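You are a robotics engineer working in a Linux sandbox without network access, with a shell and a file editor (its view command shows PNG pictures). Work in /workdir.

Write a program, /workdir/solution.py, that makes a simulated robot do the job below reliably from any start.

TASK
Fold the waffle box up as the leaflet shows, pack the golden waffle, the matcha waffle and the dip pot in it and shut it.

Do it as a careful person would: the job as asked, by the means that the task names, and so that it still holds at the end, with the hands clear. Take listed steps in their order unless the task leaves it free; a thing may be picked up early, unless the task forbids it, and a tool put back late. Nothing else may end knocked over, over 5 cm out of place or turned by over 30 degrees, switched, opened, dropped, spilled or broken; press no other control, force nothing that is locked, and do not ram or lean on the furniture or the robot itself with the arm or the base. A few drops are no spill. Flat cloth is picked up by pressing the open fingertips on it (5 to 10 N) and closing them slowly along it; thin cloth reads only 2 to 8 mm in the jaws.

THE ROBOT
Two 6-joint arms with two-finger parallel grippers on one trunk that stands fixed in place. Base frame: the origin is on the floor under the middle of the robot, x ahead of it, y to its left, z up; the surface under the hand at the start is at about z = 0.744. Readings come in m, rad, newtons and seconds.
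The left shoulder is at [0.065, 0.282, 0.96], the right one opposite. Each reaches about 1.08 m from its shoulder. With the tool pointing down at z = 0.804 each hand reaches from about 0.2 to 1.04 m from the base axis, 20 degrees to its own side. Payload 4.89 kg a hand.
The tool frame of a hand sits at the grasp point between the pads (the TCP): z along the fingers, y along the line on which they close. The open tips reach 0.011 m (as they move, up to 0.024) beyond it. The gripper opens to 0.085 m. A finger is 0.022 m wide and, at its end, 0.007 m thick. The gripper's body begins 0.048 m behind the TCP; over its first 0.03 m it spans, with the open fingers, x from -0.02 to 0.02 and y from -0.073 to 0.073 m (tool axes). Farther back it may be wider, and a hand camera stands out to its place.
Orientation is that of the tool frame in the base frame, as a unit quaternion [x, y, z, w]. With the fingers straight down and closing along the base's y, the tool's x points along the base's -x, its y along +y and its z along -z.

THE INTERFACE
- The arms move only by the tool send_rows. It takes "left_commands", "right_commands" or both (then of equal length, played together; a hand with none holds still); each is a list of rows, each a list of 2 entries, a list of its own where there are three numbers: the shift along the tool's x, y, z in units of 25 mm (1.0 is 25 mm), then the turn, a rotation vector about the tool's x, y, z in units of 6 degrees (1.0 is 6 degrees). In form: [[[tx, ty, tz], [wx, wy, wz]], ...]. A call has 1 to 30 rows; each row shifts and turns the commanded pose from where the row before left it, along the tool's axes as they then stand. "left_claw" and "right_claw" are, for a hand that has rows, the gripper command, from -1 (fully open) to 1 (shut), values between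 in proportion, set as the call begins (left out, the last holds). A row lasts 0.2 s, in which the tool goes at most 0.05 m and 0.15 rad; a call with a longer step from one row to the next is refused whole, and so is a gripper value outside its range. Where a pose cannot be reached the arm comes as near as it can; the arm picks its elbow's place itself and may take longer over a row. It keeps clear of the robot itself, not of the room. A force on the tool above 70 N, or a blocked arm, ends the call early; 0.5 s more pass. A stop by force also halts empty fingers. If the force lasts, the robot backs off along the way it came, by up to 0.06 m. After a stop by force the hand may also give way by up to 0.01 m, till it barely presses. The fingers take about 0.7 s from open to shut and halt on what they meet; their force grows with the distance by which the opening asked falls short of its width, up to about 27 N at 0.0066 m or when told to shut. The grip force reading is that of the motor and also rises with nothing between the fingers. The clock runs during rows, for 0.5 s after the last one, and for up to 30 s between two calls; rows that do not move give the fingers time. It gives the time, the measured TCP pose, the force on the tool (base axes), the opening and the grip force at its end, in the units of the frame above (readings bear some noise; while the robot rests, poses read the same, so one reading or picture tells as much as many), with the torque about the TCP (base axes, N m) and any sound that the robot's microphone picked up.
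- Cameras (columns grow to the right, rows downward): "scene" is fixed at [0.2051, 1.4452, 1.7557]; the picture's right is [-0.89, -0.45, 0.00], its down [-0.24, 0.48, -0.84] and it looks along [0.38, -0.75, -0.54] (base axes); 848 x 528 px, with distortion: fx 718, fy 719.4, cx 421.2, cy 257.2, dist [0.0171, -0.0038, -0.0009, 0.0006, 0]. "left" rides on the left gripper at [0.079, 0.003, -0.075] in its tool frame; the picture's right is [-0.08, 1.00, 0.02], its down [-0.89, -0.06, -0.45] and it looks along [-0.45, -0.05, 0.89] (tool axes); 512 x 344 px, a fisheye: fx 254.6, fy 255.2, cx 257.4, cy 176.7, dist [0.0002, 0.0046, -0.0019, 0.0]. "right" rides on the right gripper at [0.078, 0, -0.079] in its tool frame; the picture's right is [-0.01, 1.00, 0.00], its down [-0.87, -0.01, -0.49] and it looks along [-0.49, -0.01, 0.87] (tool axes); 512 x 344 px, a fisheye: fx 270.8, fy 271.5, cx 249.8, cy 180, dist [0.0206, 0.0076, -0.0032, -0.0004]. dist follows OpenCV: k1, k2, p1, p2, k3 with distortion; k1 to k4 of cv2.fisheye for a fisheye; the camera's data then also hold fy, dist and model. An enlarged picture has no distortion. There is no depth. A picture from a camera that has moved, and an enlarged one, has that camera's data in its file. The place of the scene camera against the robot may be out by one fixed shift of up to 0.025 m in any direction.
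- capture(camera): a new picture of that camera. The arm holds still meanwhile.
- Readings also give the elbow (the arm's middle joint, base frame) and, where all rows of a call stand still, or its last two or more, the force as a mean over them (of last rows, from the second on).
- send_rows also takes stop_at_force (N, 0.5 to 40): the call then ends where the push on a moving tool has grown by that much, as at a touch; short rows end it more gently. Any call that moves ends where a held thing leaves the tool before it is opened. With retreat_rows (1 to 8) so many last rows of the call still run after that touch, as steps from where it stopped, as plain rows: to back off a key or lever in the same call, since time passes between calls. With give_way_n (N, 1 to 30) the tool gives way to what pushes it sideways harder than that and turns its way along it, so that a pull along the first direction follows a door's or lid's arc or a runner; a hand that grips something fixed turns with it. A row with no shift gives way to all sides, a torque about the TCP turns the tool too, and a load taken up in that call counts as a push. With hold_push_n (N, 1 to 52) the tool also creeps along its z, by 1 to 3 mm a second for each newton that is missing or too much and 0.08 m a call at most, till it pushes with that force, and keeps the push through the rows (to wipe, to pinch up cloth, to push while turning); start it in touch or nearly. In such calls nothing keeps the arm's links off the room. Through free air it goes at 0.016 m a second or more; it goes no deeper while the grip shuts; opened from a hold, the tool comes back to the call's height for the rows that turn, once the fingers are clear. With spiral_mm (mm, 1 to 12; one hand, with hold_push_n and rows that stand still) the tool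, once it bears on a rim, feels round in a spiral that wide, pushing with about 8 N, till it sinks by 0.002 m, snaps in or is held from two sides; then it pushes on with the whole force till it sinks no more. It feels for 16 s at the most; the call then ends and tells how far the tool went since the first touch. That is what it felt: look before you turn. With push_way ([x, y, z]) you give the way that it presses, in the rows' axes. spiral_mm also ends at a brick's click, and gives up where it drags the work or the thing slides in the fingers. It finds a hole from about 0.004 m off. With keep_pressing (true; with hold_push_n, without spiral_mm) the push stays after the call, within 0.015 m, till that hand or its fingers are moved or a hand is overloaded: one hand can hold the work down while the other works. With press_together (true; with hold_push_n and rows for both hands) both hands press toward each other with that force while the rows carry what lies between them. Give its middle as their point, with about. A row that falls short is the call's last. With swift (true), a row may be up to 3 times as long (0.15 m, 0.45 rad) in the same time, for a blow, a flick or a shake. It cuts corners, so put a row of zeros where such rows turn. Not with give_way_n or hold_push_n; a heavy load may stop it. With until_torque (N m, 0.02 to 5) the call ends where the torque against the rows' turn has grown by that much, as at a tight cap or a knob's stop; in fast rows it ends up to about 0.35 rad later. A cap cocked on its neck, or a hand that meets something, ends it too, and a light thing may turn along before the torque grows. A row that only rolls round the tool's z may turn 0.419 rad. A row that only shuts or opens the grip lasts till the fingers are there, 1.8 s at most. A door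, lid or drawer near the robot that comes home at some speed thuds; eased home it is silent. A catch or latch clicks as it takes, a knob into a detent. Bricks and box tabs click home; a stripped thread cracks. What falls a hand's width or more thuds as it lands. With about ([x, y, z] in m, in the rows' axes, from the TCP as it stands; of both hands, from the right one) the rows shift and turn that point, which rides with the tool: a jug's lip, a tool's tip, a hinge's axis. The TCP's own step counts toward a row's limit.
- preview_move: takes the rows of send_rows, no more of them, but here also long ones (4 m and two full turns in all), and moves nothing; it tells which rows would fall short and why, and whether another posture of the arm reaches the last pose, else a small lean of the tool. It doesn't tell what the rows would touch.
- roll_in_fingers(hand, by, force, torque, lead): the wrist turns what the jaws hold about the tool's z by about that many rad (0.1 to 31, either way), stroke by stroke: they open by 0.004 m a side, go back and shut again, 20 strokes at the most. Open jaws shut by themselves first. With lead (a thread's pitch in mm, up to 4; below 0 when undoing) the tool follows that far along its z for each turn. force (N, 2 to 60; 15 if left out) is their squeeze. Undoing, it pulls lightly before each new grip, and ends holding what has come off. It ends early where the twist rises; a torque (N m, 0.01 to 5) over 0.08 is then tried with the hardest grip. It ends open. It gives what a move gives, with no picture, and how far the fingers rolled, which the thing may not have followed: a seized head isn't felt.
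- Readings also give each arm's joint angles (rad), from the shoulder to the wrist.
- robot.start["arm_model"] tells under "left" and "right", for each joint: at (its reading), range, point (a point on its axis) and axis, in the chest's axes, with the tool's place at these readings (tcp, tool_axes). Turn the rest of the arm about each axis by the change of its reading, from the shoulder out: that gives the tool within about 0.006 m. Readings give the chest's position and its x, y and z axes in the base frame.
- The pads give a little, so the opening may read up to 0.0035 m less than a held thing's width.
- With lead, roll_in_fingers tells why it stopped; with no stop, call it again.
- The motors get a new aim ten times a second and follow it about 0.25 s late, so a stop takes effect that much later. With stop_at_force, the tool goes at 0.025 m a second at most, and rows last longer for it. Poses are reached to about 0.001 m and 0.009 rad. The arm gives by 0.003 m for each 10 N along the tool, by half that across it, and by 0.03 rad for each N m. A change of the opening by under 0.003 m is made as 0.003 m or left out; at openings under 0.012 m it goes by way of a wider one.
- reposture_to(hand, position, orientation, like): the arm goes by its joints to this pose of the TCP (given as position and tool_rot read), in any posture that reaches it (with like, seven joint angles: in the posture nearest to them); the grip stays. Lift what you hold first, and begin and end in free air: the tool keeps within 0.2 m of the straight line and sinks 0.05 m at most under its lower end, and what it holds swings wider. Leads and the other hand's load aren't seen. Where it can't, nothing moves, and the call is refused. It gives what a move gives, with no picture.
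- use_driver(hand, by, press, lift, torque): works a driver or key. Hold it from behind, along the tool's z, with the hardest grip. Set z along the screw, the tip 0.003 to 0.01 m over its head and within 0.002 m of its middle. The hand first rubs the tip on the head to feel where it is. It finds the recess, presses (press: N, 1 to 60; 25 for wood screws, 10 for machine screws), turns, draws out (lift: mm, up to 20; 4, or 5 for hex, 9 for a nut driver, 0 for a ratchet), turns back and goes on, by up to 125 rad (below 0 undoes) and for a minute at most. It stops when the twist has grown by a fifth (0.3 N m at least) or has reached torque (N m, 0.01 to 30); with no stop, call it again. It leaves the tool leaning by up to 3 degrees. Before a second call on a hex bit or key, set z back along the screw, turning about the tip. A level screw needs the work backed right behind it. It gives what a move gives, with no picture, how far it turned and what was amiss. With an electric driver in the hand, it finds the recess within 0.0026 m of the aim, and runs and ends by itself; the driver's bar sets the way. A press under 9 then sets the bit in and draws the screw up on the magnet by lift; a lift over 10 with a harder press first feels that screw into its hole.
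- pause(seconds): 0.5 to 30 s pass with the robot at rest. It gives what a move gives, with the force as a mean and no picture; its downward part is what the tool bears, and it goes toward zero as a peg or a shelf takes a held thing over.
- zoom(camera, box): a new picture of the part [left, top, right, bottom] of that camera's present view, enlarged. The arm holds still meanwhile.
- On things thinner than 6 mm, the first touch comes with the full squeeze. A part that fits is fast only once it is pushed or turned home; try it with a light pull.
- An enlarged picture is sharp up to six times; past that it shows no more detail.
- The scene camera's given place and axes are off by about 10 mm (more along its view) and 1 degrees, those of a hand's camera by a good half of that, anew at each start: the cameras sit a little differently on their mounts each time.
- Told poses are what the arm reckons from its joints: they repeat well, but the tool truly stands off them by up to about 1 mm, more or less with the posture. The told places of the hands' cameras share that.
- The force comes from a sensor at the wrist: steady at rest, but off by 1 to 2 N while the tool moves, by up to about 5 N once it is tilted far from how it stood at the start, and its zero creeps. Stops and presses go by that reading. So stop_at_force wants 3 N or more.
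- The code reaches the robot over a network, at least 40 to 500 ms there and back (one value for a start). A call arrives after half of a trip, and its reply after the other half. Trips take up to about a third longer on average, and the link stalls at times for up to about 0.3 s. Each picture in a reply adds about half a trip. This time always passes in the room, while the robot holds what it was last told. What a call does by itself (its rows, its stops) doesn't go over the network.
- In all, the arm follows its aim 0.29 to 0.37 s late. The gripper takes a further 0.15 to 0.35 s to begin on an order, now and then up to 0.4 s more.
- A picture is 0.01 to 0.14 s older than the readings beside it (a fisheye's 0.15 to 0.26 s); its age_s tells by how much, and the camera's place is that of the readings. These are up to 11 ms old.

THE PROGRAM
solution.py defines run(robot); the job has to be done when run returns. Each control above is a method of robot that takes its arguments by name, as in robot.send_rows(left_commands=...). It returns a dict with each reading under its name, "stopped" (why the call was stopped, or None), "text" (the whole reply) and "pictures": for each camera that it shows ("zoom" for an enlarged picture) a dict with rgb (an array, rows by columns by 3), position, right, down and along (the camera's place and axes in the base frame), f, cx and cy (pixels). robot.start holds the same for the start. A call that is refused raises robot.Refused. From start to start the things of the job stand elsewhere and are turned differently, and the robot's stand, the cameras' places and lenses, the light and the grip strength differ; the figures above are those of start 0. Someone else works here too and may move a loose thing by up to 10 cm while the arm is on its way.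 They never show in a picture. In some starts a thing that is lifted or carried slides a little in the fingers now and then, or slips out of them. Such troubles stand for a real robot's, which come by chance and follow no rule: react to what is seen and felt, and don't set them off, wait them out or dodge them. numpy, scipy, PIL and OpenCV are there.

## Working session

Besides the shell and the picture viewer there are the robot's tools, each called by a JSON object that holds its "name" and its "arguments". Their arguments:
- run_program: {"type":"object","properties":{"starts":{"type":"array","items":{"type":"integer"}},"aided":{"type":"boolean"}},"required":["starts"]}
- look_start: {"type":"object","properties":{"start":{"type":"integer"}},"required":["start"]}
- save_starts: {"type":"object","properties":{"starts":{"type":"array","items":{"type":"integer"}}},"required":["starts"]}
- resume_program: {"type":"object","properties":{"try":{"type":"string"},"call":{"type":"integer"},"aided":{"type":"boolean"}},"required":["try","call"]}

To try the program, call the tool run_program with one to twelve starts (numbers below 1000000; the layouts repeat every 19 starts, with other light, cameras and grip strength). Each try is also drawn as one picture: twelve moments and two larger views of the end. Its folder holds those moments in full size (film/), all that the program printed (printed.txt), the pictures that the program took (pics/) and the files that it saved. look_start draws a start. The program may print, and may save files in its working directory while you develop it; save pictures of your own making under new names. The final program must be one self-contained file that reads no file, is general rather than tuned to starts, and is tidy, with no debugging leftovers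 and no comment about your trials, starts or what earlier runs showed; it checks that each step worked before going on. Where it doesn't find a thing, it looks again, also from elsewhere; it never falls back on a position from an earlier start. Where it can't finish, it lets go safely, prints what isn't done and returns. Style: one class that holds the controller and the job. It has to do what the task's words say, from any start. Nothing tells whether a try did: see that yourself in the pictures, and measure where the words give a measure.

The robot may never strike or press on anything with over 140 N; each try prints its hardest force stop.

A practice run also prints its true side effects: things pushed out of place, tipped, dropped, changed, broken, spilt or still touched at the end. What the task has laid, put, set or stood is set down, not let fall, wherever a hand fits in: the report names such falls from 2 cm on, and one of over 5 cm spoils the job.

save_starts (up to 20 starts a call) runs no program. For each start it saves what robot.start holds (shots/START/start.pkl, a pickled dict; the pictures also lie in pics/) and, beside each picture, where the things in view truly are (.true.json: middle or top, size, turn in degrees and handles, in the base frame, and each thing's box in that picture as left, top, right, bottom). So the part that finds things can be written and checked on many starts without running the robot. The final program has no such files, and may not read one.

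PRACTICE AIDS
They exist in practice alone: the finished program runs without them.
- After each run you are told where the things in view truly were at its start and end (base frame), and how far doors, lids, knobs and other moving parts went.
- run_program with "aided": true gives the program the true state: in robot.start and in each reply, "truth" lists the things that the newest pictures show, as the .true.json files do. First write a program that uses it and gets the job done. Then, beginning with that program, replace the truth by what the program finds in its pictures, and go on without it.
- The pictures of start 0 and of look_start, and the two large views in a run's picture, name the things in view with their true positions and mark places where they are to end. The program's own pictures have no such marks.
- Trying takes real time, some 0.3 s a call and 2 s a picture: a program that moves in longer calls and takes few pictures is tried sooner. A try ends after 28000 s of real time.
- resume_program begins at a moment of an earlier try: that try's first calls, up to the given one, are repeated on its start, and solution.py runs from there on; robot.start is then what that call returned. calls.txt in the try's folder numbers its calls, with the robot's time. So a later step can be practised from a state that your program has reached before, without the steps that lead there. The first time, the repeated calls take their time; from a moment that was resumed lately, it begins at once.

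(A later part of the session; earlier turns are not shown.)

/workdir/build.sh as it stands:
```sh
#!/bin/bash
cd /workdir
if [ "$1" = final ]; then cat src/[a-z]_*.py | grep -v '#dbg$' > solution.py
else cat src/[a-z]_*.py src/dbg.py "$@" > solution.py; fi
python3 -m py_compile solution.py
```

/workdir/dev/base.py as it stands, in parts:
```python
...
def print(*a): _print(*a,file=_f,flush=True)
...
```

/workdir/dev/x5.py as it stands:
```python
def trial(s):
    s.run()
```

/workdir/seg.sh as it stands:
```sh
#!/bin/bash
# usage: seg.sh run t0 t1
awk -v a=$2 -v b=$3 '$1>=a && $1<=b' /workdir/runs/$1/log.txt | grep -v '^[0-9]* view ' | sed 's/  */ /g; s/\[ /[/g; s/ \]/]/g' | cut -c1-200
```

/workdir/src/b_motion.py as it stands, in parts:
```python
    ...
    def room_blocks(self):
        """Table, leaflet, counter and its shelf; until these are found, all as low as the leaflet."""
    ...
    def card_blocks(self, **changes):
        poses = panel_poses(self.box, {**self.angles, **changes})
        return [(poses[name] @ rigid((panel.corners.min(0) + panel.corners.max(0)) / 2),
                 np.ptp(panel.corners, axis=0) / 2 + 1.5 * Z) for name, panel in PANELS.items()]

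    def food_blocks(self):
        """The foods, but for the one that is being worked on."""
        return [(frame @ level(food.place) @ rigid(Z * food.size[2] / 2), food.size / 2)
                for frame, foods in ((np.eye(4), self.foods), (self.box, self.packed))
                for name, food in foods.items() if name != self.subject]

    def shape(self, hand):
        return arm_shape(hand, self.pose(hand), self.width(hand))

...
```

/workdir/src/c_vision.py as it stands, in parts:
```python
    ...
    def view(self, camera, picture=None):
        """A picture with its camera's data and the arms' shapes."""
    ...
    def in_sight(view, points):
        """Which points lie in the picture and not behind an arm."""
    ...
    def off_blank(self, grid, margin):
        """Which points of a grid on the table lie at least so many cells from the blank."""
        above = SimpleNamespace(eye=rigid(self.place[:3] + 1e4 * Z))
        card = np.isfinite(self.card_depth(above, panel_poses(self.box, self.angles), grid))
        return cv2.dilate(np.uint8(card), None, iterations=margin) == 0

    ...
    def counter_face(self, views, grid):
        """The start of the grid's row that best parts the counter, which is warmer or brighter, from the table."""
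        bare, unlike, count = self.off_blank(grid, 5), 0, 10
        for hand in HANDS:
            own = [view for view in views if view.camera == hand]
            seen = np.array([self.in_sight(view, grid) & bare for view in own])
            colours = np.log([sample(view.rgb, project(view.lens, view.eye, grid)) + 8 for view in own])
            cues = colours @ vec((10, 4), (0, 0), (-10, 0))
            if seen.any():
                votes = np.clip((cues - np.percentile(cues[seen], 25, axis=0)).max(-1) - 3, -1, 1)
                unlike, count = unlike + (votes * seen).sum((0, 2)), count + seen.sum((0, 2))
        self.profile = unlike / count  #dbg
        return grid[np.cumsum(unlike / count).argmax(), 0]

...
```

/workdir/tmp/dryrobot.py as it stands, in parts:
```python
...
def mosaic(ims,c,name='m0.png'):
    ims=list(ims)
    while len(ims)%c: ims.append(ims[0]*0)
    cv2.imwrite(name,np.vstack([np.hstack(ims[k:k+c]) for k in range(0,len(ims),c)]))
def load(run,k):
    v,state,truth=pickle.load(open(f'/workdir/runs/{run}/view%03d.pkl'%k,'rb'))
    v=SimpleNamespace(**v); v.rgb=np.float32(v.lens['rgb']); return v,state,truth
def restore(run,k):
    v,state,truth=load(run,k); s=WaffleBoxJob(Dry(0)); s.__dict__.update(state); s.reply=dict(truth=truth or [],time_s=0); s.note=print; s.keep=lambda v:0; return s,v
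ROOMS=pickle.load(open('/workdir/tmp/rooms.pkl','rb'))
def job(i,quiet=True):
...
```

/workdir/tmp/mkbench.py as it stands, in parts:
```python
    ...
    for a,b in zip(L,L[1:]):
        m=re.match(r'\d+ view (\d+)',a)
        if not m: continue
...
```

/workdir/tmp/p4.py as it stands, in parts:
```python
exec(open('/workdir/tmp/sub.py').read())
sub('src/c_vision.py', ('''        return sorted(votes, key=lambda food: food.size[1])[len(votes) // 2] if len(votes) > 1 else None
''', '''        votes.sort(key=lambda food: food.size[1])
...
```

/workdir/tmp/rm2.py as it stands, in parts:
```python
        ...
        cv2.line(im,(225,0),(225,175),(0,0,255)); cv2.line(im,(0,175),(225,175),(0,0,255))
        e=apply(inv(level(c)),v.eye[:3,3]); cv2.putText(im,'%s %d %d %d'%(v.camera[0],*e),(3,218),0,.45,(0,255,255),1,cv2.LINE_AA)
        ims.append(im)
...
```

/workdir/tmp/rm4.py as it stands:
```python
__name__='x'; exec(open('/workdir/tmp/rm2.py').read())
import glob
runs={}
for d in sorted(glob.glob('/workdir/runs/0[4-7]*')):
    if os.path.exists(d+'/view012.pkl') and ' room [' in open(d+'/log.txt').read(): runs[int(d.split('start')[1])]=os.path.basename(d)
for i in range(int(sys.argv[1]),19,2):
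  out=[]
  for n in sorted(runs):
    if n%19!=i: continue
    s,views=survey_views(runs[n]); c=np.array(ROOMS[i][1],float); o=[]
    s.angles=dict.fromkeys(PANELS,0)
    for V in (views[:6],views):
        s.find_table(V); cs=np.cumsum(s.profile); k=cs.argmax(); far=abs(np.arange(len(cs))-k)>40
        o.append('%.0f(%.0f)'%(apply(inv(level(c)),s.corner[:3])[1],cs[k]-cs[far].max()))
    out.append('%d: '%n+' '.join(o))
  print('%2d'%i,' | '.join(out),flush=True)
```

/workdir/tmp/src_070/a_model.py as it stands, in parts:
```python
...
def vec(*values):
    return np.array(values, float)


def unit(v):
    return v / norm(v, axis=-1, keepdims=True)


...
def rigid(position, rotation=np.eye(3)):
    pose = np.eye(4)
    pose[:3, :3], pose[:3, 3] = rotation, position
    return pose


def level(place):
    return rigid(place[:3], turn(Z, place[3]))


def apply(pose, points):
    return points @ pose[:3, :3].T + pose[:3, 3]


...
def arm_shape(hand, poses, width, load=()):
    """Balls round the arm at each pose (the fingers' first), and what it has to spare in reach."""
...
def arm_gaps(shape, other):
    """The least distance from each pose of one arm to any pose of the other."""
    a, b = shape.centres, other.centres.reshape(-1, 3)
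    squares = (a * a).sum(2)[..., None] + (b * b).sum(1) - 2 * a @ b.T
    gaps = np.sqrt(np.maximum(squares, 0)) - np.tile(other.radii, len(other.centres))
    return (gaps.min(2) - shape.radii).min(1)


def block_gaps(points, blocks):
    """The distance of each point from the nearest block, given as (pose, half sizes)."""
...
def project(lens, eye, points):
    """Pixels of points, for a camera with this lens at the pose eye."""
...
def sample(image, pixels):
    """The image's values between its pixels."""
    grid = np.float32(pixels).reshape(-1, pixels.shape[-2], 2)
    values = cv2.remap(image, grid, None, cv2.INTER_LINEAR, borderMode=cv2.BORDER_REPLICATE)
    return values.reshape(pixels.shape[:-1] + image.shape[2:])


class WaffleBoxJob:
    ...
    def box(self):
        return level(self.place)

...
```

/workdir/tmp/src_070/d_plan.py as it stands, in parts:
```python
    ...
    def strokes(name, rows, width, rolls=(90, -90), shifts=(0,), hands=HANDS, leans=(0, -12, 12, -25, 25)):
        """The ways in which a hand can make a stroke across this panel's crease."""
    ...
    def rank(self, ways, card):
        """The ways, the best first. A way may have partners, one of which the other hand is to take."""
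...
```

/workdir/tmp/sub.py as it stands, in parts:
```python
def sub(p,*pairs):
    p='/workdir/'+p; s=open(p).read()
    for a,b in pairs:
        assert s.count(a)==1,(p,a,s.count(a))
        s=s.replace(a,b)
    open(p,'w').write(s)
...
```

View /workdir/tmp/m0.png

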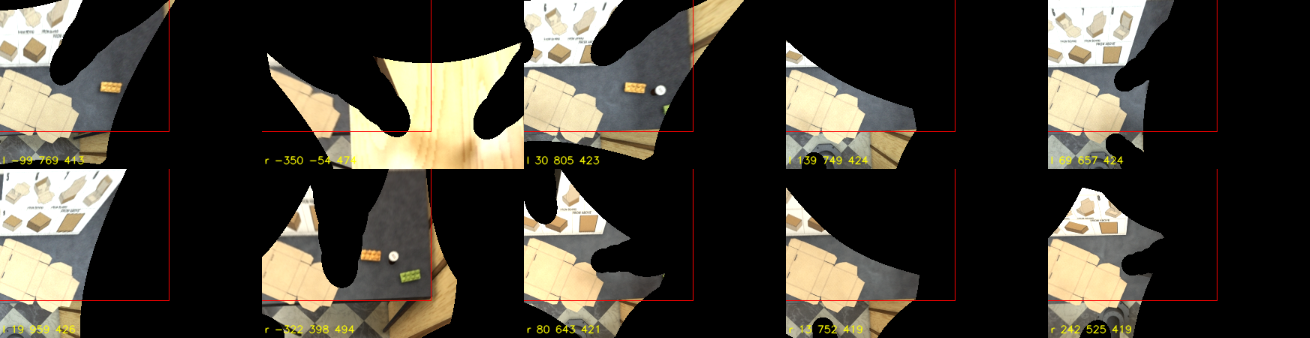

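```bash
cd /workdir && python3 - <<'EOF'
exec(open('/workdir/tmp/sub.py').read())
sub('src/c_vision.py',("bare, unlike, count = self.off_blank(grid, 5), 0, 10","bare = self.off_blank(grid, 5)\n        unlike = count = 10  # a row that no view shows is taken for counter"))
EOF
./seg.sh 070_start134 940 1010; echo; ./seg.sh 070_start151 900 1130
```

```text
964 press l at [4.6 7.8 6.5] err [-4.8 -1.2 19.8] F [1.6 0.1 48.7] w0.0 true-est [0.2 1.8 -0.7] yaw -0.3 t0
971 box 0.68 0.68 0.71 0.68 true-est [-0.7 0.7 -0.7] yaw -0.5 t0 
982 sw r [247.3 7.7] F [0.1 1.3] H [1.1 -0.1 48.5] [-0.7 0.7 -0.7] yaw -0.5 t0
984 sw r [247.2 -0.4] F [-0.2 6.] H [0.6 0.2 48.2] [-0.7 0.7 -0.7] yaw -0.5 t0
986 sw r [240.5 -0.7] F [7. 3.5] H [1.2 -0. 48.6] [-0.7 0.7 -0.7] yaw -0.5 t0
988 sw r [240.3 -0.7] F [9.9 4.1] H [0.9 -0.2 48.4] [-0.7 0.7 -0.7] yaw -0.5 t0
990 >> ['stopped in row 10 (right hand): the force on the tool passed its limit at 70 N (the readings are from after the stop); the commanded pose is now the m']
993 TROUBLE the right arm stopped: stopped in row 10 (right hand): the force on the tool passed its limit at 70 N (the readings are from after the stop); the commanded pose is now the measured one
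993 STEP break_wall ('back wall', 'lid', 'flap')
1003 resync right [-1.9 -1.8 -1.2] 0.015

902 resync right [-0.4 0.4 -2.3] 0.013
927 press l at [19.5 -7.8 6.4] err [4. 0.6 17.5] F [-0.4 0.1 47.8] w0.0 true-est [-1.2 0.3 -1.3] yaw 0.1 t0
935 resync right [2.5 -1.3 -1.7] 0.009
937 box 0.77 0.78 0.77 0.77 true-est [-2. 0.1 -1.3] yaw 0.0 t0 FW 30/31 IW 13/11
944 box 0.79 0.80 0.79 0.79 true-est [-2.1 -0.1 -1.3] yaw 0.2 t0 FW 30/31 IW 15/11
948 press l at [18.6 -8.2 6.5] err [4.1 0.5 14.9] F [1.1 -0.1 42.5] w0.0 true-est [-2.1 -0.1 -1.3] yaw 0.2 t0
958 resync right [-0.1 -0.4 -2.4] 0.008
965 sw r [-32. 66.6] F [3.7 3.2] FW=90.5 IW=31.7 RFE=90.5 WT=44.4 H [0.9 -0.6 42.4] [-2.1 -0.1 -1.3] yaw 0.2 t0
969 sw r [-31.7 16.] F [-2.3 1.3] IW=60 LFE=91.6 LS=90.4 RFE=89.8 RS=90 WT=97.7 H [0.9 -0.3 42.5] [-2.1 -0.1 -1.3] yaw 0.2 t0
972 sw r [-29. 18.6] F [-5.9 -1.1] FW=88.9 IW=63 LFE=89.6 WT=96.8 H [0.9 -0.5 42.9] [-2.1 -0.1 -1.3] yaw 0.2 t0
974 sw r [-27.4 21.] F [-13.7 -0.1] IW=64 WT=96.1 H [1.1 -1.2 42.6] [-1.4 -0.8 -1.3] yaw 0.2 t0
976 >> ['stopped in row 4 (left hand): the force on the tool passed its limit at 70 N (the readings are from after the stop); the commanded pose is now the mea']
978 TROUBLE the right arm stopped: stopped in row 4 (left hand): the force on the tool passed its limit at 70 N (the readings are from after the stop); the commanded pose is now the measured one
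978 STEP roll_front ('front wall', 'wall top', 'inner wall')
987 resync right [-0.4 -1.2 -2.1] 0.011
998 box 0.56 0.61 0.64 0.64 true-est [-0.9 -0.6 -1.3] yaw 0.3 t0 FW 57/? WT 54/? IW 27/36
998 team left room 11 cost 8 hold 1 (25 11 244)
1016 resync left [-1.4 -1.7 -1.4] 0.015
1024 resync right [1.8 1.4 3.] 0.011
1038 press r at [-15.7 34.9 7.3] err [3.5 1.3 33.] F [-2.7 -2. 47.1] w0.0 FW=50.6 IW=35.5 LBE=80.9 LS=89.1 RFE=87.2 WT=55.8 true-est [-0.9 -0.6 -1.3] yaw 0.3 t0
1043 box 0.69 0.65 0.70 0.69 true-est [-0.3 -0.3 -1.3] yaw 0.5 t0 FW 56/51 IW 32/36
1047 press r at [-15.1 35.2 7.4] err [4.4 1.7 29.5] F [0.8 0.8 42.3] w0.0 true-est [-0.3 -0.3 -1.3] yaw 0.5 t0
1056 resync left [0.1 1.7 -2.1] 0.008
1063 sw l [-31.8 64.5] F [0.4 -0.6] H [1.1 0.1 42.] [-0.3 -0.3 -1.3] yaw 0.5 t0
1067 sw l [-29. 15.4] F [-0.4 -0.6] H [0.6 0.7 42.4] [-0.3 -0.3 -1.3] yaw 0.5 t0
1070 sw l [-22.9 18.7] F [-1.1 -0.4] H [0.7 0.2 42.3] [-0.3 -0.3 -1.3] yaw 0.5 t0
1072 sw l [-31.6 80.3] F [-0. -0.1] H [0.8 0.2 41.9] [-0.3 -0.3 -1.3] yaw 0.5 t0
1077 sw l [-8.2 54.3] F [-2.2 11.] FW=36.6 IW=46.9 RFE=86.1 WT=76.1 H [1.4 0.3 41.9] [-0.3 -0.3 -1.3] yaw 0.5 t0
1080 press l at [-6.6 -68.2 55.9] err [0.9 -0.2 9.8] F [-1.2 -0.1 24.1] w0.0 IW=48.1 LFE=90.9 LS=90.1 RFE=87.7 RS=91.1 true-est [-0.3 -0.3 -1.3] yaw 0.5 t0
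1084 press l at [-6.4 -68.8 55.6] err [1.9 -0.9 14.] F [-1.4 -0.7 34.6] w0.0 FW=35 LFE=93 RFE=90 true-est [-0.3 -0.3 -1.3] yaw 0.5 t0
1087 press l at [-6.4 -69.6 55.1] err [3.4 -1.3 17.7] F [-0.6 0.4 44.7] w0.0 FW=34.1 IW=49.1 LFE=94.6 RFE=91.9 true-est [-0.3 -0.3 -1.3] yaw 0.5 t0
1092 press l at [-6.6 -71.7 54.1] err [3.6 -1.9 21.9] F [0. -0.6 54.8] w0.0 FW=31.7 IW=50.3 LFE=97.6 LS=90.8 RFE=95.8 RS=91.8 true-est [-0.3 -0.3 -1.3] yaw 0.5 t0
1096 TROUBLE the tabs don't click home
1096 STEP roll_front ('front wall', 'wall top', 'inner wall')
1114 resync right [-1.1 -0.6 -2.2] 0.007
1121 box 0.62 0.61 0.57 0.62 true-est [-0.4 -0.6 -1.3] yaw 0.3 t0 FW 42/? WT 78/? IW 9/35
1130 box 0.64 0.57 0.54 0.64 true-est [-0.3 -0.2 -1.3] yaw 0.3 t0 FW 43/? WT 76/? IW 11/35
1130 team left room 10 cost 8 hold 1 (25 10 141)
```

```bash
cd /workdir && cat src/e_fold.py
```

```text
    # ------------------------------------------------------------------ folding

    def sweep(self, way, rows, width=0, **options):
        self.run_path(way.hand, stroke(way, rows, width), **options)
        self.trace(way, width)  #dbg

    def enter(self, way, row, width=0):
        """Come to the first row of a stroke through free air."""
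        self.travel(way.hand, self.box @ stroke(way, [row], width)[0], width)

    def reached(self, way, width=0):
        """(distance outside the crease, height) of the working spot."""
        return apply(inv(way.frame), self.spot(way.hand, working_spot(way, width)))[::2]

    def load(self, way):
        """(outward, upward) force on the working hand."""
        return (self.force(way.hand) @ way.frame[:3, :3])[::2]

    def feel_edge(self, way, distance, force):
        """Press the outer pad on the table and against the card's edge, this far outside the crease.

        Where the table ends close by, its height is felt on the card, and the pad stays just above it.
        Trues up the way by what is felt, and returns how far the hand aims into the card.
        """
        brink = abs(apply(inv(level(self.corner)) @ self.box @ way.frame, distance * X)[0]) < 16
        out, top = (distance - 9, 3) if brink else (distance + 7, 0)
        self.note('brink') if brink else 0  #dbg
        self.enter(way, (distance + 7, 70, 6), way.width)
        self.sweep(way, [(out, top + 8, 6)], way.width, stop_at_force=6)
        for up in (-2.5, -4.5, -6.5):
            self.sweep(way, [(out, top + up, 6)], way.width, step=3)
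            if self.load(way)[1] > 2:
                break
        way.frame = way.frame @ rigid(np.clip(self.reached(way, way.width)[1] - top + 0.6, -2, 2) * Z)
        up = -0.4 if brink else -1.6 if self.load(way)[1] > 2 else -3
        if brink:
            self.sweep(way, [(out, 8, 6), (distance + 7, 8, 6), (distance + 7, up, 6)], way.width, step=4)
        out = distance - 2.5
        self.sweep(way, [(distance + 5, up, 6), (out, up, 6)], way.width, step=3)
        for _ in range(3):
            if self.load(way)[0] < 0.85 * force:
                out -= min(4, (force - self.load(way)[0]) / 2.4)
                self.sweep(way, [(out, up, 6)], way.width, step=3)
        felt = self.reached(way, way.width)[0]
        if self.load(way)[0] < 0.6 * force:
            raise RuntimeError("the pad doesn't feel the card's edge")
        way.frame = way.frame @ rigid(vec(felt - distance, 0, brink))
        return felt - out

    def lifts(self, name):
        """The ways to lift a flat panel by its far edge and fold it over."""
        panel = PANELS[name]
        outs, alongs = ((panel.corners - panel.hinge) @ turn(Z, heading(panel.out))).T[:2]
        depth, ends = outs.max(), alongs[outs > outs.max() - 1]
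        rows = [(depth + 7, 70, 6), (depth + 7, 0, 6), lifting(depth, 60), lifting(depth, 120), (-20, 22, 0)]
        ways = self.strokes(name, rows, 45, shifts=ends.mean() + np.ptp(ends) * vec(0, -0.27, 0.27))
        for way in ways:
            way.depth = depth
        return ways

    def fold_up(self, name, hold, top=None, seconds=0):
        """Lift a flat panel by its edge and fold it over; press it on to the top angle to set the crease."""
        def creasing(angle):
            return *chain((depth - 10 - 7 * cos(angle), angle), (1.5, angle - 90), (7, 0), (1.3, -90)), 0

        def pressed_to():
            out, up = self.reached(way)
            return heading(vec(out - 7, up - 0.2)) + 2

        way = self.team_up(self.lifts(name), hold, **{name: top or 120})
        depth, preload = way.depth, 8
        if self.angles[name] < 12:
            preload = self.feel_edge(way, depth, (15 if hold is ON_FLOOR else 12) + 4 * self.retries) + 1.5
            self.sweep(way, [lifting(depth, angle, preload) for angle in range(4, 53, 12)]
                       + [lifting(depth, 35, 2), lifting(depth, 20, -2), (depth + 7, 8, 6)], 45)
        elif self.angles[name] < 50:
            self.enter(way, (depth + 7, 70, 6), 45)
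        if self.angles[name] < 50:
            self.sweep(way, [(depth + 5, 0, 6), lifting(depth, 0, 0)], 45, step=15)
            self.sweep(way, [lifting(depth, angle, preload) for angle in range(0, 121, 10)], 45, wait=2)
            self.sweep(way, [*((*chain((depth - 8, angle)), 6) for angle in range(105, 44, -15)), (depth, 75, 6)], 45)
            self.angles[name] = 62
        if top:
            self.enter(way, (depth + 12, 75, 0))
            self.sweep(way, [(depth + 12, 20, 0), *map(creasing, np.linspace(60, top, 9))], wait=2)
            aim = top
            for _ in range(4):
                if pressed_to() < top - 1.5:
                    aim += min(top - pressed_to(), 5)
                    self.sweep(way, [creasing(aim)])
            for share in (0.15, 0.25, 0.6):
                self.pause(share * seconds)
                self.note('pressed to %.1f' % pressed_to())  #dbg
                if pressed_to() > top + 0.7:
                    aim += top - pressed_to()
                    self.sweep(way, [creasing(aim)], wait=0)
            self.sweep(way, [*map(creasing, np.linspace(top, 80, 6)), (25, 85, 0)])
            self.angles[name] = 88
        self.check(way.hand, name, 75 if top else 45)

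    def fold_ear(self, name):
        """Swing an ear of a standing side round into the box, far enough for it to stay, and right the side."""
        sx, sy = np.sign(PANELS[name].hinge[:2])
        arms = {hand: apply(inv(self.box), ARM_BASE * MIRROR[hand]) for hand in HANDS}

        def pushing(way, angle, gap=0, height=None):
            height = height or np.interp(angle, (0, 90), (12, 17))  # rising, to keep the ear's corner off the card
            along, normal = vec(-sx * sin(angle), sy * cos(angle), 0), vec(sx * cos(angle), sy * sin(angle), 0)
            rotation = (turn(np.cross(Z, arms[way.hand]), np.interp(angle, (0, 120), (way.lean, way.late_lean)))
                        @ turn(np.cross(Z, normal), 15) @ turn(Z, way.roll) @ DOWN)
            return fingertip(vec(sx * 91.5, sy * 73.3, height) + 45 * along + (1.5 + gap) * normal, normal, rotation)

        ways = [SimpleNamespace(hand=hand, roll=roll, lean=lean, late_lean=late_lean, width=0,
                                cost=lean / 5 + late_lean / 3 + abs(cos(roll)))
                for hand, roll, (lean, late_lean) in product(HANDS, range(0, 360, 45),
                                                             ((0, 0), (15, 0), (0, 12), (15, 12), (25, 12), (8, 24)))]
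        for way in ways:
            way.poses = [pushing(way, -30, 12, 85), pushing(way, -30, 12), *(pushing(way, a) for a in (20, 60, 105, 148))]
        way = self.team_up(ways, ON_FLOOR, **{name: 148})
        self.travel(way.hand, self.box @ way.poses[0], 0)
        self.run_path(way.hand, [way.poses[1]], stop_at_force=6)
        self.run_path(way.hand, [pushing(way, angle) for angle in range(-30, 91, 15)], stop_at_force=15)
        self.log('ear 90', way.hand)  #dbg
        self.run_path(way.hand, [pushing(way, angle) for angle in np.linspace(100, 148, 5)])
        self.pause(6)
        self.log('ear top', way.hand)  #dbg
        beside = [rigid(-55 * sy * Y) @ pushing(way, 0, gap, height) for gap, height in ((18, 42), (-2.5, 42), (18, 85))]
        self.run_path(way.hand, [*(pushing(way, angle) for angle in range(130, -31, -20)), beside[0]])
        self.log('ear off', way.hand)  #dbg
        self.run_path(way.hand, [beside[1]], step=4, wait=4)
        self.log('side', way.hand)  #dbg
        self.run_path(way.hand, [beside[0]], step=2, wait=0)
        self.run_path(way.hand, [beside[2]])
        self.angles[name] = 85
        self.check(way.hand, name, 55)

    def break_wall(self, names, bends, rest):
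        """Scoop up the far edge of a wall and the two panels on it, and bend them through these angles."""
        lengths = [abs(PANELS[name].corners[2, 1] - PANELS[name].hinge[1]) for name in names]
        edge = sum(lengths)
        under = [(edge - inward, up, tilt) for inward, up, tilt in (
            (3.7, 4.6, 14), (4.7, 10.6, 24), (6.7, 17.6, 36), (9.7, 23.6, 48), (15.7, 27.6, 55), (27.7, 30.6, 55))]
        arc = scooping(lengths - 21 * Z, bends)
        away = [(edge + 11, arc[0][1], 40), (edge + 11, arc[0][1] + 60, 30)]
        ways = self.strokes(names[0], [(edge + 7, 70, 6), (edge + 7, 0, 6), *under[2::2], *arc[::-4], *away], 45)
        way = self.team_up(ways, ON_FLOOR, **dict(zip(names, bends[-1])))
        self.feel_edge(way, edge, 11 + 3 * self.retries)
        self.angles.update(zip(names, rest))
        self.sweep(way, under, 45)
        self.sweep(way, arc, 45, step=20)
        self.sweep(way, arc[::-1] + away, 45, step=20)
        self.check(way.hand, names[0], 20)

    def roll_front(self, names):
        """Stand the front wall up, roll it over the ears and push its tabs into their slots."""
        over = [(130, 110, 30), (130, 40, 35), (96.5, 36, 50)]
        for wall, bend, tilt in ((33, 18, 50), (50, 24, 42), (62, 32, 34), (70, 42, 26), (76, 57, 18), (81, 75, 10),
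                                 (84, 92, 4)):
            over.append((*chain((53.1, wall), (6.7, wall + 0.45 * bend), (45, wall + bend), (1.5, wall + bend - 90),
                                (11, -tilt)), tilt))
        standing = self.angles['front wall'] > 78
        if standing:
            over = [(-36, 110, 4), (-36, 70, 4)]
        down = [(-36, 57, 4), (-40, 45, 4), (-41, 33, 2), (-39, 22, 0), (-35, 14, -4), (-29, 14, -4)]
        ways = self.strokes('front wall', over[::2] + down[2::2] + [(-10, 8, -4)], 0, rolls=(0, 180))
        way = self.team_up(ways, ON_FLOOR, **dict(zip(names, (88, 50, 60))))
        self.bear_down(OTHER[way.hand], 40)
        self.enter(way, over[0])
        self.angles.update(zip(names, (48, 50, 35)))
        self.sweep(way, over[1:], step=20)
        self.sweep(way, down, step=5)
        # The tabs rub on the floor: push them over it with a lift, then ease off and draw them down.
        aim, across, draws = down[-1][0], 0, 0
        for force in (14, 19, 22, *np.arange(24, 40, 0.7)):
            aim += np.clip((force + self.load(way)[0]) / 2.2, 0, 7)
            self.sweep(way, [(aim, min(self.reached(way)[1] + 2.5, 23), -4)], step=1.2, wait=2)
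            out = self.reached(way)[0]
            across += out > -19
            if self.clicks > 1 or out > -2 or (force < 20 and self.load(way)[0] > -3.5 and not standing):
                break
            if across > 2:
                self.sweep(way, [(out + 4.5, 17, -4), (out + 4.5, 7, -4), (out + 2, 13, -4)], step=2, wait=3)
                aim, across, draws = out + 2, 0, draws + 1
                if self.clicks > 1 or draws > 2:
                    break
        out = np.clip(self.reached(way)[0] + 11, -8, 0)
        self.sweep(way, [(-32, 20, -4), (-32, 80, 0)], step=10)
        if self.clicks < 2:
            self.press_home(way, out)
        self.angles.update(zip(names, ROLLED))
        self.check(way.hand, 'front wall', 78)
        self.angles.update(zip(names, ROLLED))

    def press_home(self, way, out):
        """Press on the top of the rolled wall, this far outside its crease, till its tabs click."""
        self.sweep(way, [(out, 80, 0), (out, 49.5, 0)], step=4)
        for force in (25, 35, 45, 55):
            if self.clicks < 2:
                self.bear_down(way.hand, force)
        self.lift_off(way.hand, 30)
        self.angles.update(zip(FRONT, ROLLED))
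        if not self.clicks and self.retries < 2:
            raise RuntimeError("the tabs don't click home")
```

```bash
cd /workdir && cat > tmp/rf.py <<'EOF'
import glob,re,sys
for d in sorted(sum((glob.glob('/workdir/runs/'+g) for g in sys.argv[1:]),[])):
    t=open(d+'/log.txt').read()
    if 'STEP roll_front' not in t: continue
    seg=t.split('STEP roll_front')[1].split('STEP')[0]; out=[]; A={}
    for l in seg.split('\n'):
        A.update(re.findall(r'(\w+)=([-\d.]+)',l))
        m=re.search(r'sw . \[([^\]]*)\] F \[([^\]]*)\].*H \[([^\]]*)\]',l)
        if m:
            p,f,h=[[float(x) for x in g.split()] for g in m.groups()]
            if p[1]<30: out.append('%.0f,%.0f F%.0f,%.0f %s/%s H%.0f'%(*p,-f[0],f[1],A.get('WT','').split('.')[0],A.get('IW','').split('.')[0],h[2]))
        if 'click' in l: out.append('C'*l.count('click'))
        if 'limit' in l and '>>' in l: out.append('STOP')
    print(d[-12:].replace('_start',':').lstrip('/'),' | '.join(out[:7]))
EOF
python3 tmp/rf.py '066_start99' '070*'
```

```text
066:99 STOP
070:134 -32,16 F6,3 97/62 H41 | -30,18 F10,0 96/63 H41 | -27,21 F16,0 96/64 H41 | -25,23 F17,0 94/65 H41 | -23,23 F20,0 93/67 H41 | -21,24 F18,2 86/78 H41 | -18,24 F21,2 78/90 H41
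070:135 -32,16 F5,4 97/61 H41 | -30,19 F9,0 96/63 H41 | -29,21 F16,-0 96/63 H41 | -28,22 F20,-1 95/65 H41 | -27,23 F22,-1 94/66 H40 | -26,23 F22,-1 93/68 H40 | -25,23 F23,-1 90/71 H40
070:136 -33,15 F6,3 97/60 H42 | -31,18 F10,1 96/63 H42 | -30,20 F16,2 96/63 H42 | -28,22 F19,-1 95/64 H42 | -26,23 F21,-1 95/65 H41 | -25,23 F24,-1 94/66 H42 | -24,23 F25,-1 93/68 H42
070:137 -31,15 F7,1 97/61 H40 | -29,17 F9,-3 97/63 H40 | -28,19 F15,-2 96/64 H40 | -26,21 F17,-4 95/65 H39 | -23,23 F19,-1 93/67 H39 | -21,24 F22,-0 93/68 H39 | -20,25 F24,1 92/69 H38
070:138 -32,16 F5,2 97/60 H43 | -29,19 F7,-1 96/63 H43 | -27,22 F15,-0 96/64 H43 | -25,23 F17,0 95/65 H42 | -23,24 F22,0 94/66 H42 | -23,24 F23,0 92/68 H42 | -21,24 F20,-2 86/78 H42
070:140 -32,16 F6,2 97/60 H43 | -29,19 F8,-2 97/62 H42 | -27,20 F14,-1 96/63 H42 | -22,21 F14,-2 84/81 H43 | -18,22 F14,-1 72/100 H43 | -15,21 F17,-2 69/107 H43 | -13,21 F21,-1 70/109 H43
070:141 -32,16 F7,2 95/64 H41 | -30,18 F11,-4 95/65 H41 | -29,19 F18,-6 95/65 H41 | -29,19 F21,-8 94/66 H41 | -28,19 F24,-9 92/68 H41 | -27,19 F22,-8 91/70 H41 | -26,19 F22,-8 88/74 H41
070:143 -32,16 F5,3 97/62 H41 | -29,17 F10,-4 96/63 H40 | -26,18 F9,-3 84/80 H40 | -19,18 F8,-6 70/105 H41 | -15,18 F15,-6 70/109 H40 | -12,18 F20,-5 70/109 H38 | CC
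070:145 -32,16 F6,6 97/61 H42 | -30,18 F8,4 97/63 H43 | -28,21 F13,4 95/64 H42 | -24,24 F17,4 94/65 H42 | -23,23 F20,4 93/67 H42 | -20,25 F19,6 92/69 H41 | -19,26 F23,7 88/74 H40
070:148 -32,16 F6,3 97/60 H40 | -30,17 F8,-4 96/63 H40 | -28,17 F18,-0 95/64 H40 | -28,17 F19,-1 94/66 H40 | -27,17 F22,-0 93/68 H40 | -24,17 F20,-0 86/78 H39 | -22,18 F20,-0 81/86 H40
070:150 -33,16 F6,0 97/61 H43 | -31,19 F9,-3 97/63 H43 | -30,19 F17,-1 95/64 H44 | -28,20 F20,0 94/66 H44 | -28,20 F22,-1 92/69 H44 | -25,21 F20,0 84/80 H44 | -23,21 F21,-5 79/88 H44
070:151 -32,16 F2,1 97/60 H42 | -29,19 F6,-1 96/63 H43 | -27,21 F14,-0 96/64 H43 | STOP
```

```bash
cd /workdir && ./build.sh dev/x5.py && for r in 070_start134:993 070_start151:978; do awk -v t=${r#*:} '$1<t' runs/${r%:*}/log.txt | grep " view \| team " | tail -3; done; grep -B7 -m1 "passed its limit" runs/066_start99/log.txt | cut -c1-170
```

```text
926 view 37 left
926 team right room 24 cost 4 hold 1
971 view 38 right
870 team right room 11 cost 8 hold 1 (11 25 692)
937 view 37 right
944 view 38 right
872  sw l [-30.2  19.3] F [-17.1  -7. ] IW=66.2 WT=94.5
874  sw l [-29.2  19.3] F [-21.5  -9. ] IW=68.6 WT=92.8
876  sw l [-27.5  19.7] F [-18.9  -7.6] IW=75.6 WT=88
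877  sw l [-25.6  19.9] F [-21.1  -8. ] IW=82.4 WT=83.4
879  sw l [-23.8  20.1] F [-21.8  -8.3] IW=88.9 WT=79.1
880  sw l [-21.9  20.1] F [-22.1  -8.6] IW=95.4 WT=75.1
882  sw l [-19.9  20.3] F [-21.7  -7.7] IW=101.7 WT=71.6
883 >> ['stopped in row 5 (right hand): the force on the tool passed its limit at 70 N (the readings are from after the stop); the commanded pose is now the me']
```

```bash
cd /workdir && cat > tmp/c1.py <<'EOF'
exec(open('/workdir/tmp/dryrobot.py').read())
s,v=restore('070_start134',38)
print('corner',s.corner)
edge=240; under = [(edge - inward, up, tilt) for inward, up, tilt in ((3.7, 4.6, 14), (4.7, 10.6, 24), (6.7, 17.6, 36), (9.7, 23.6, 48), (15.7, 27.6, 55), (27.7, 30.6, 55))]
ways=s.rank(s.strokes('back wall',under,45,hands=['right']),s.card_blocks())
B=s.room_blocks()
for w in ways[:4]:
    print(w.cost,w.room,w.grip[:,2],w.grip[:,0])
    for n,b in zip(('table','leaf','ctr','shelf','food'),[[b] for b in B]+[s.food_blocks()]):
        g=block_gaps(w.shape.centres[:,6:],b)-w.shape.radii[6:]; print('  ',n,g.min(1),g.argmin(1)+6)
    print('   other',arm_gaps(w.shape,v.arms[0]))
s,v=restore('070_start151',38)
ways=s.rank(s.strokes('front wall',[(-41,33,2),(-29,14,-4),(-25,22,-4)],0,rolls=(0,180),hands=['right']),s.card_blocks())
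for w in ways:
    if w.cost>8 and w.room>0: print(w.cost,w.room,w.grip[:,2],w.grip[:,0],arm_gaps(w.shape,v.arms[0]),w.shape.spare)
print(v.arms[0].spare)
EOF
python3 tmp/c1.py; ./seg.sh 070_start134 1003 1075 | head -14
```

```text
corner [ 600.6 -645.2  741.7    1.5]
0.0 23.33379825902651 [ 0.  0. -1.] [-0. -1.  0.]
   table [34.9 35.1 33.5 29.4 27.1 30.1] [6 6 6 6 6 6]
   leaf [260.2 258.7 256.4 253.1 250.9 252. ] [15 15 15 15 15 15]
   ctr [214.1 176.5 136.2 102.5  89.2  98.9] [35 35 35 35 35 35]
   shelf [113.4  81.3  56.9  34.4  23.3  31.7] [35 35 35 39 39 39]
   food [75.4 67.8 57.6 47.3 44.1 52. ] [7 7 8 8 8 8]
   other [236.4 241.  247.4 254.5 255.1 244.1]
4.0 25.0 [ 0.   0.2 -1. ] [-0.  -1.  -0.2]
   table [36.  36.1 34.4 30.2 27.7 30.7] [6 6 6 6 6 6]
   leaf [276.1 274.5 272.1 268.6 266.3 267.1] [15 15 15 15 15 15]
   ctr [214.6 177.7 138.4 105.7  93.1 102.5] [35 35 35 35 35 35]
   shelf [124.7  97.1  65.4  38.7  27.5  35.6] [35 35 39 40 40 40]
   food [73.8 64.9 53.5 42.4 38.8 47.4] [7 8 8 8 8 8]
   other [236.9 242.2 249.  256.4 257.2 246.2]
4.0 22.94126356873926 [ 0.  -0.2 -1. ] [-0.  -1.   0.2]
   table [36.  36.1 34.4 30.2 27.7 30.7] [6 6 6 6 6 6]
   leaf [245.6 244.4 242.3 239.1 237.1 238.5] [15 15 15 15 15 15]
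   ctr [215.3 177.7 137.2 102.6  88.7  98.9] [35 35 35 35 35 35]
   shelf [108.7  73.9  42.9  32.6  22.9  31.7] [35 35 35 35 39 38]
   food [77.2 70.  62.  52.9 49.9 57.1] [6 7 7 8 8 8]
   other [236.9 242.3 249.  256.4 257.3 246.2]
8.333333333333334 25.0 [ 0.  -0.4 -0.9] [-0.  -0.9  0.4]
   table [34.6 34.8 33.2 29.2 26.9 29.9] [6 6 6 6 6 6]
   leaf [219.6 218.6 216.1 212.6 210.4 211.9] [14 14 14 14 14 14]
   ctr [219.8 183.8 144.6 110.9  97.4 108. ] [35 35 35 35 35 35]
   shelf [111.6  77.1  43.9  27.7  30.1  33. ] [35 35 35 35 35 35]
   food [83.2 78.1 72.4 66.9 66.4 72.7] [6 6 7 7 8 8]
   other [236.5 243.1 250.2 257.9 258.8 247.8]
8.333333333333334 14.877858828416265 [ 0.   0.4 -0.9] [-1.  0.  0.] [20.  21.5 24.4] [18.3 14.9 16.1]
8.333333333333334 14.877858828416265 [ 0.   0.4 -0.9] [ 1. -0. -0.] [20.  21.5 24.4] [18.3 14.9 16.1]
[111.6]
1003 resync right [-1.9 -1.8 -1.2] 0.015
1015 box 0.80 0.66 0.55 0.80 true-est [-0.5 -1. -0.7] yaw -0.3 t0 BW 5/0 L -8/-0 F 17/?
1025 resync left [-0.4 0.8 -1.4] 0.010
1027 box 0.77 0.76 0.53 0.77 true-est [-0.7 -0.9 -0.7] yaw -0.3 t0 BW 5/0 L -7/-0 F 16/14
1027 team right room 24 cost 4 hold 1
1052 press l at [17.3 3.7 6.9] err [-2.5 -0.3 24.2] F [-0.1 -0.5 48.3] w0.0 true-est [-0.7 -0.9 -0.7] yaw -0.3 t0
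1058 resync right [0.1 -1. -1.8] 0.008
1060 box 0.66 0.77 0.91 0.91 true-est [0.6 0.9 -0.7] yaw -0.3 t0 BW 1/0 L -2/-0
1071 box 0.57 0.62 0.69 0.57 true-est [-0.1 0.2 -0.7] yaw -0.4 t0 BW 3/0 L -5/-0
```

```bash
cd /workdir && cat > tmp/c2.py <<'EOF'
exec(open('/workdir/tmp/dryrobot.py').read())
import glob
run=sys.argv[1]; s,v=restore(run,20); c=level(s.corner); ims=[]; cand=[]
P=lambda y,z:apply(c,np.c_[np.arange(-500,700,25),np.full(48,y),np.full(48,z)])
for f in sorted(glob.glob(f'/workdir/runs/{run}/view*.pkl')):
    v=load(run,int(f[-7:-4]))[0]; v.arms=[]
    n=s.in_sight(v,P(112,350)).sum()
    if n>3: cand.append((n,int(f[-7:-4]),v))
print([(n,k,np.int32(apply(inv(c),v.eye[:3,3])).tolist()) for n,k,v in cand])
for n,k,v in sorted(cand,key=lambda c:-c[0])[:4]:
    im=np.uint8(v.rgb)[...,::-1].copy()
    for (y,z),col in (((112,378),(0,0,255)),((112,322),(255,0,0)),((0,0),(0,255,0))):
        p=P(y,z)
        for q in project(v.lens,v.eye,p)[s.in_sight(v,p)]: cv2.circle(im,tuple(np.int32(q).tolist()),2,col,-1)
    ims.append(im)
mosaic(ims,2)
EOF
python3 tmp/c2.py 070_start134; ls runs/070_start134/film; ls shots
```

```text
[(np.int64(12), 3, [41, 713, 424]), (np.int64(14), 13, [33, 722, 249])]
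00_0s.png
01_59s.png
02_125s.png
03_217s.png
04_346s.png
05_538s.png
06_755s.png
07_988s.png
08_1222s.png
09_1513s.png
10_1863s.png
11_2295s.png
0
1
10
1000
11
12
123456
13
14
15
16
17
18
2
21
24
26
3
30
31
32
33
36
37
4
40
43
45
49
5
50001
55
56
6
7
75
777777
8
9
```

```bash
cd /workdir && python3 - <<'EOF'
import cv2,numpy as np
a=cv2.imread('runs/070_start134/film/07_988s.png'); f=cv2.imread('runs/070_start134/film.png')[600:,640:]
print(a.shape,f.shape)
a=cv2.resize(a,(640,400)); cv2.imwrite('tmp/m0.png',np.hstack([a,f]))
EOF
```

```text
(400, 640, 3) (400, 640, 3)
```

View /workdir/tmp/m0.png

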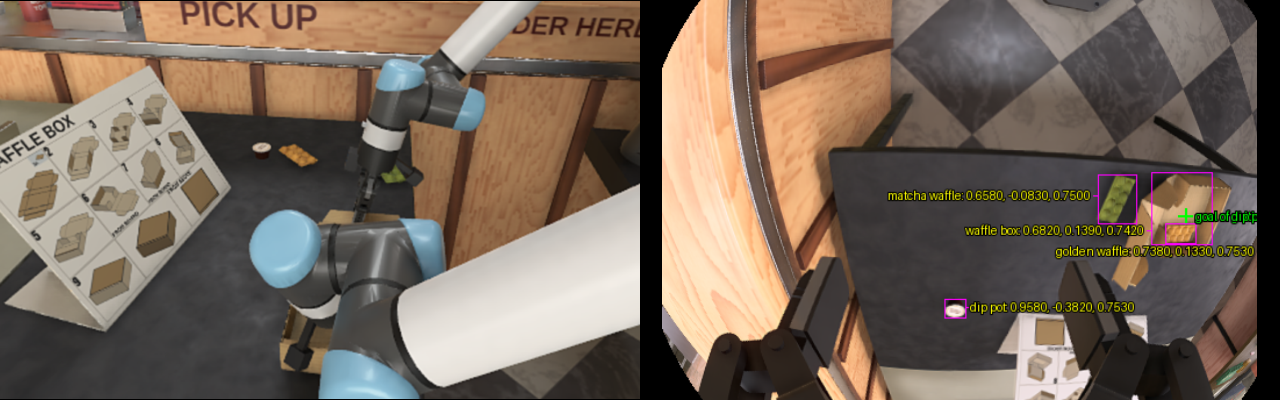

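```bash
cd /workdir && cat > tmp/c3.py <<'EOF'
exec(open('/workdir/tmp/dryrobot.py').read())
ENDS=[30,27,45,50,11,35,36,20,-5,-84,3,29,39,34,16,18,19,34,19]
ims=[]
def rect(v,c,tag):
    a,b=np.meshgrid(np.arange(900,-700,-5),np.arange(480,-20,-2.5)); g=apply(c,np.dstack([a,0*a+100,b]))
    px=project(v.lens,v.eye,g); h,w=v.rgb.shape[:2]; ok=(px>0).all(-1)&(px<(w,h)).all(-1)&(unit(g-v.eye[:3,3])@v.eye[:3,2]>.2)
    im=np.uint8(sample(v.rgb,px)*ok[...,None])[...,::-1].copy()
    for z in range(0,451,50): cv2.line(im,(0,int((480-z)/2.5)),(12 if z%100 else 320,int((480-z)/2.5)),(255,255,0),1)
    cv2.putText(im,tag+' %d %d %d'%tuple(apply(inv(c),v.eye[:3,3])),(15,188),0,.45,(0,255,255),1,cv2.LINE_AA); ims.append(im)
def corner(i,z):
    c=np.array(ROOMS[i%19][1],float); c[2]=z; return level(c)@rigid(Y*ENDS[i%19])
for i in map(int,sys.argv[1:]):
    s=job(i); c=corner(i,s.place[2])
    for cam in ('scene','right'): rect(s.view(cam),c,'%d%s'%(i,cam[0]))
mosaic(ims,4)
EOF
python3 tmp/c3.py 1 0 3 10 13 12
```

```text
(no output)
```

View /workdir/tmp/m0.png

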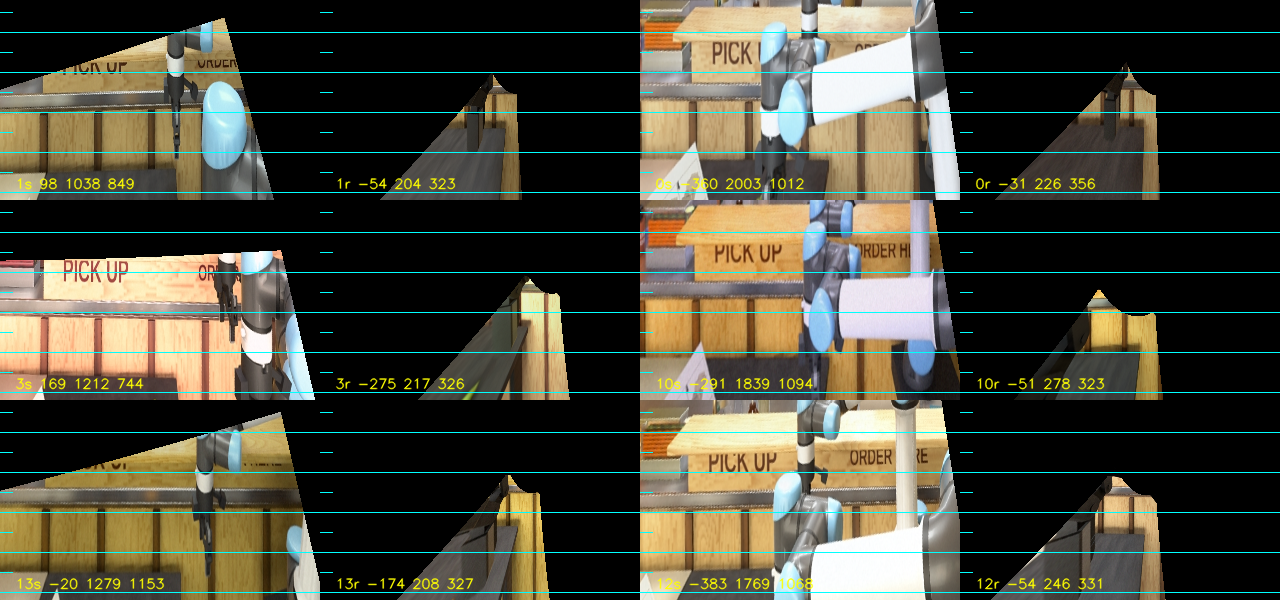

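```bash
cd /workdir && cat > tmp/c4.py <<'EOF'
exec(open('/workdir/tmp/dryrobot.py').read())
import glob,re
ENDS=[30,27,45,50,11,35,36,20,-5,-84,3,29,39,34,16,18,19,34,19]
edge=240; under = [(edge - inward, up, tilt) for inward, up, tilt in ((9.7, 23.6, 48), (15.7, 27.6, 55), (27.7, 30.6, 55))]
for d in sorted(glob.glob('/workdir/runs/0[5-7]*')):
    if not os.path.exists(d+'/log.txt'): continue
    t=open(d+'/log.txt').read(); i=int(d.split('start')[1].split('_')[0])%19
    if i not in (1,4,8,10,12,13,15): continue
    for seg in t.split("STEP break_wall ('back")[1:]:
        seg=seg.split('STEP')[0]
        if ' team ' not in seg: continue
        seg=seg[seg.rindex(' team '):]; m=re.search(r'team (\w+) room (\d+) cost (\d+)',seg); k=re.findall(r' view (\d+)',seg.split(' sw ')[0])
        if not k or m[1]!='right': continue
        s,v=restore(os.path.basename(d),int(k[-1])); s.packed={}; s.subject=None
        c=np.array(ROOMS[i][1],float); c[2]=s.place[2]; c[3]=s.corner[3]; c=level(c)@rigid(Y*ENDS[i])
        shelf=[(c@rigid((0,-500,350)),vec(3000,575,28))]; o=[]
        for w in s.strokes('back wall',under,45,hands=['right'],rolls=(90,)):
            if abs(w.cost-int(m[3]))<1:
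                sh=arm_shape('right',s.box@np.array(w.poses),45); g=block_gaps(sh.centres,shelf)-sh.radii; j=np.unravel_index(g.argmin(),g.shape)
                o.append('%.0f ball %d %s'%(g.min(),j[1],np.int32(apply(inv(c),sh.centres[j]))))
        print(os.path.basename(d),m[0],o,'STOP' if 'passed its limit' in seg else '')
EOF
python3 tmp/c4.py; grep -h -B3 "passed its limit" runs/056_start1/log.txt | cut -c1-150 | head -12
```

```text
061_start103 team right room 21 cost 4 ['27 ball 39 [-29 144 312]', '33 ball 40 [-125  148  304]'] 
061_start108 team right room 25 cost 0 ['97 ball 40 [-85 215 329]'] 
061_start96 team right room 23 cost 4 ['39 ball 38 [ -4 153 299]', '43 ball 40 [-125  161  319]'] 
066_start108 team right room 25 cost 0 ['99 ball 40 [-71 217 331]'] 
066_start96 team right room 21 cost 4 ['37 ball 38 [  0 151 299]', '42 ball 40 [-122  159  319]'] 
067_start105 team right room 25 cost 0 ['52 ball 40 [-49 169 337]'] 
067_start107 team right room 25 cost 0 ['138 ball 35 [134 228 226]'] 
067_start110 team right room 24 cost 8 ['48 ball 47 [-254  190  296]', '60 ball 47 [-309  185  444]'] 
067_start99 team right room 25 cost 4 ['44 ball 35 [ 72 122 248]', '58 ball 40 [-110  175  321]'] 
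068_start115 team right room 25 cost 8 ['52 ball 35 [138 141 254]', '66 ball 41 [-143  183  316]'] 
068_start118 team right room 25 cost 4 ['47 ball 35 [ 45 122 245]', '58 ball 40 [-128  176  320]'] 
068_start127 team right room 25 cost 0 ['95 ball 40 [-84 213 330]'] 
068_start99 team right room 25 cost 4 ['42 ball 35 [ 60 131 258]', '55 ball 40 [-117  172  321]'] 
070_start134 team right room 24 cost 4 ['37 ball 38 [ -6 152 299]', '42 ball 40 [-126  160  319]'] STOP
070_start134 team right room 24 cost 4 ['39 ball 38 [ -6 153 298]', '44 ball 40 [-126  161  318]'] 
070_start137 team right room 23 cost 4 ['41 ball 35 [ 59 116 249]', '52 ball 40 [-122  170  324]'] 
070_start141 team right room 25 cost 4 ['38 ball 39 [-24 155 310]', '43 ball 41 [-143  160  333]'] 
070_start143 team right room 25 cost 0 ['51 ball 40 [-42 168 341]'] 
070_start145 team right room 25 cost 0 ['136 ball 35 [144 227 229]'] 
070_start148 team right room 25 cost 0 ['31 ball 41 [-272  148  335]'] 
```

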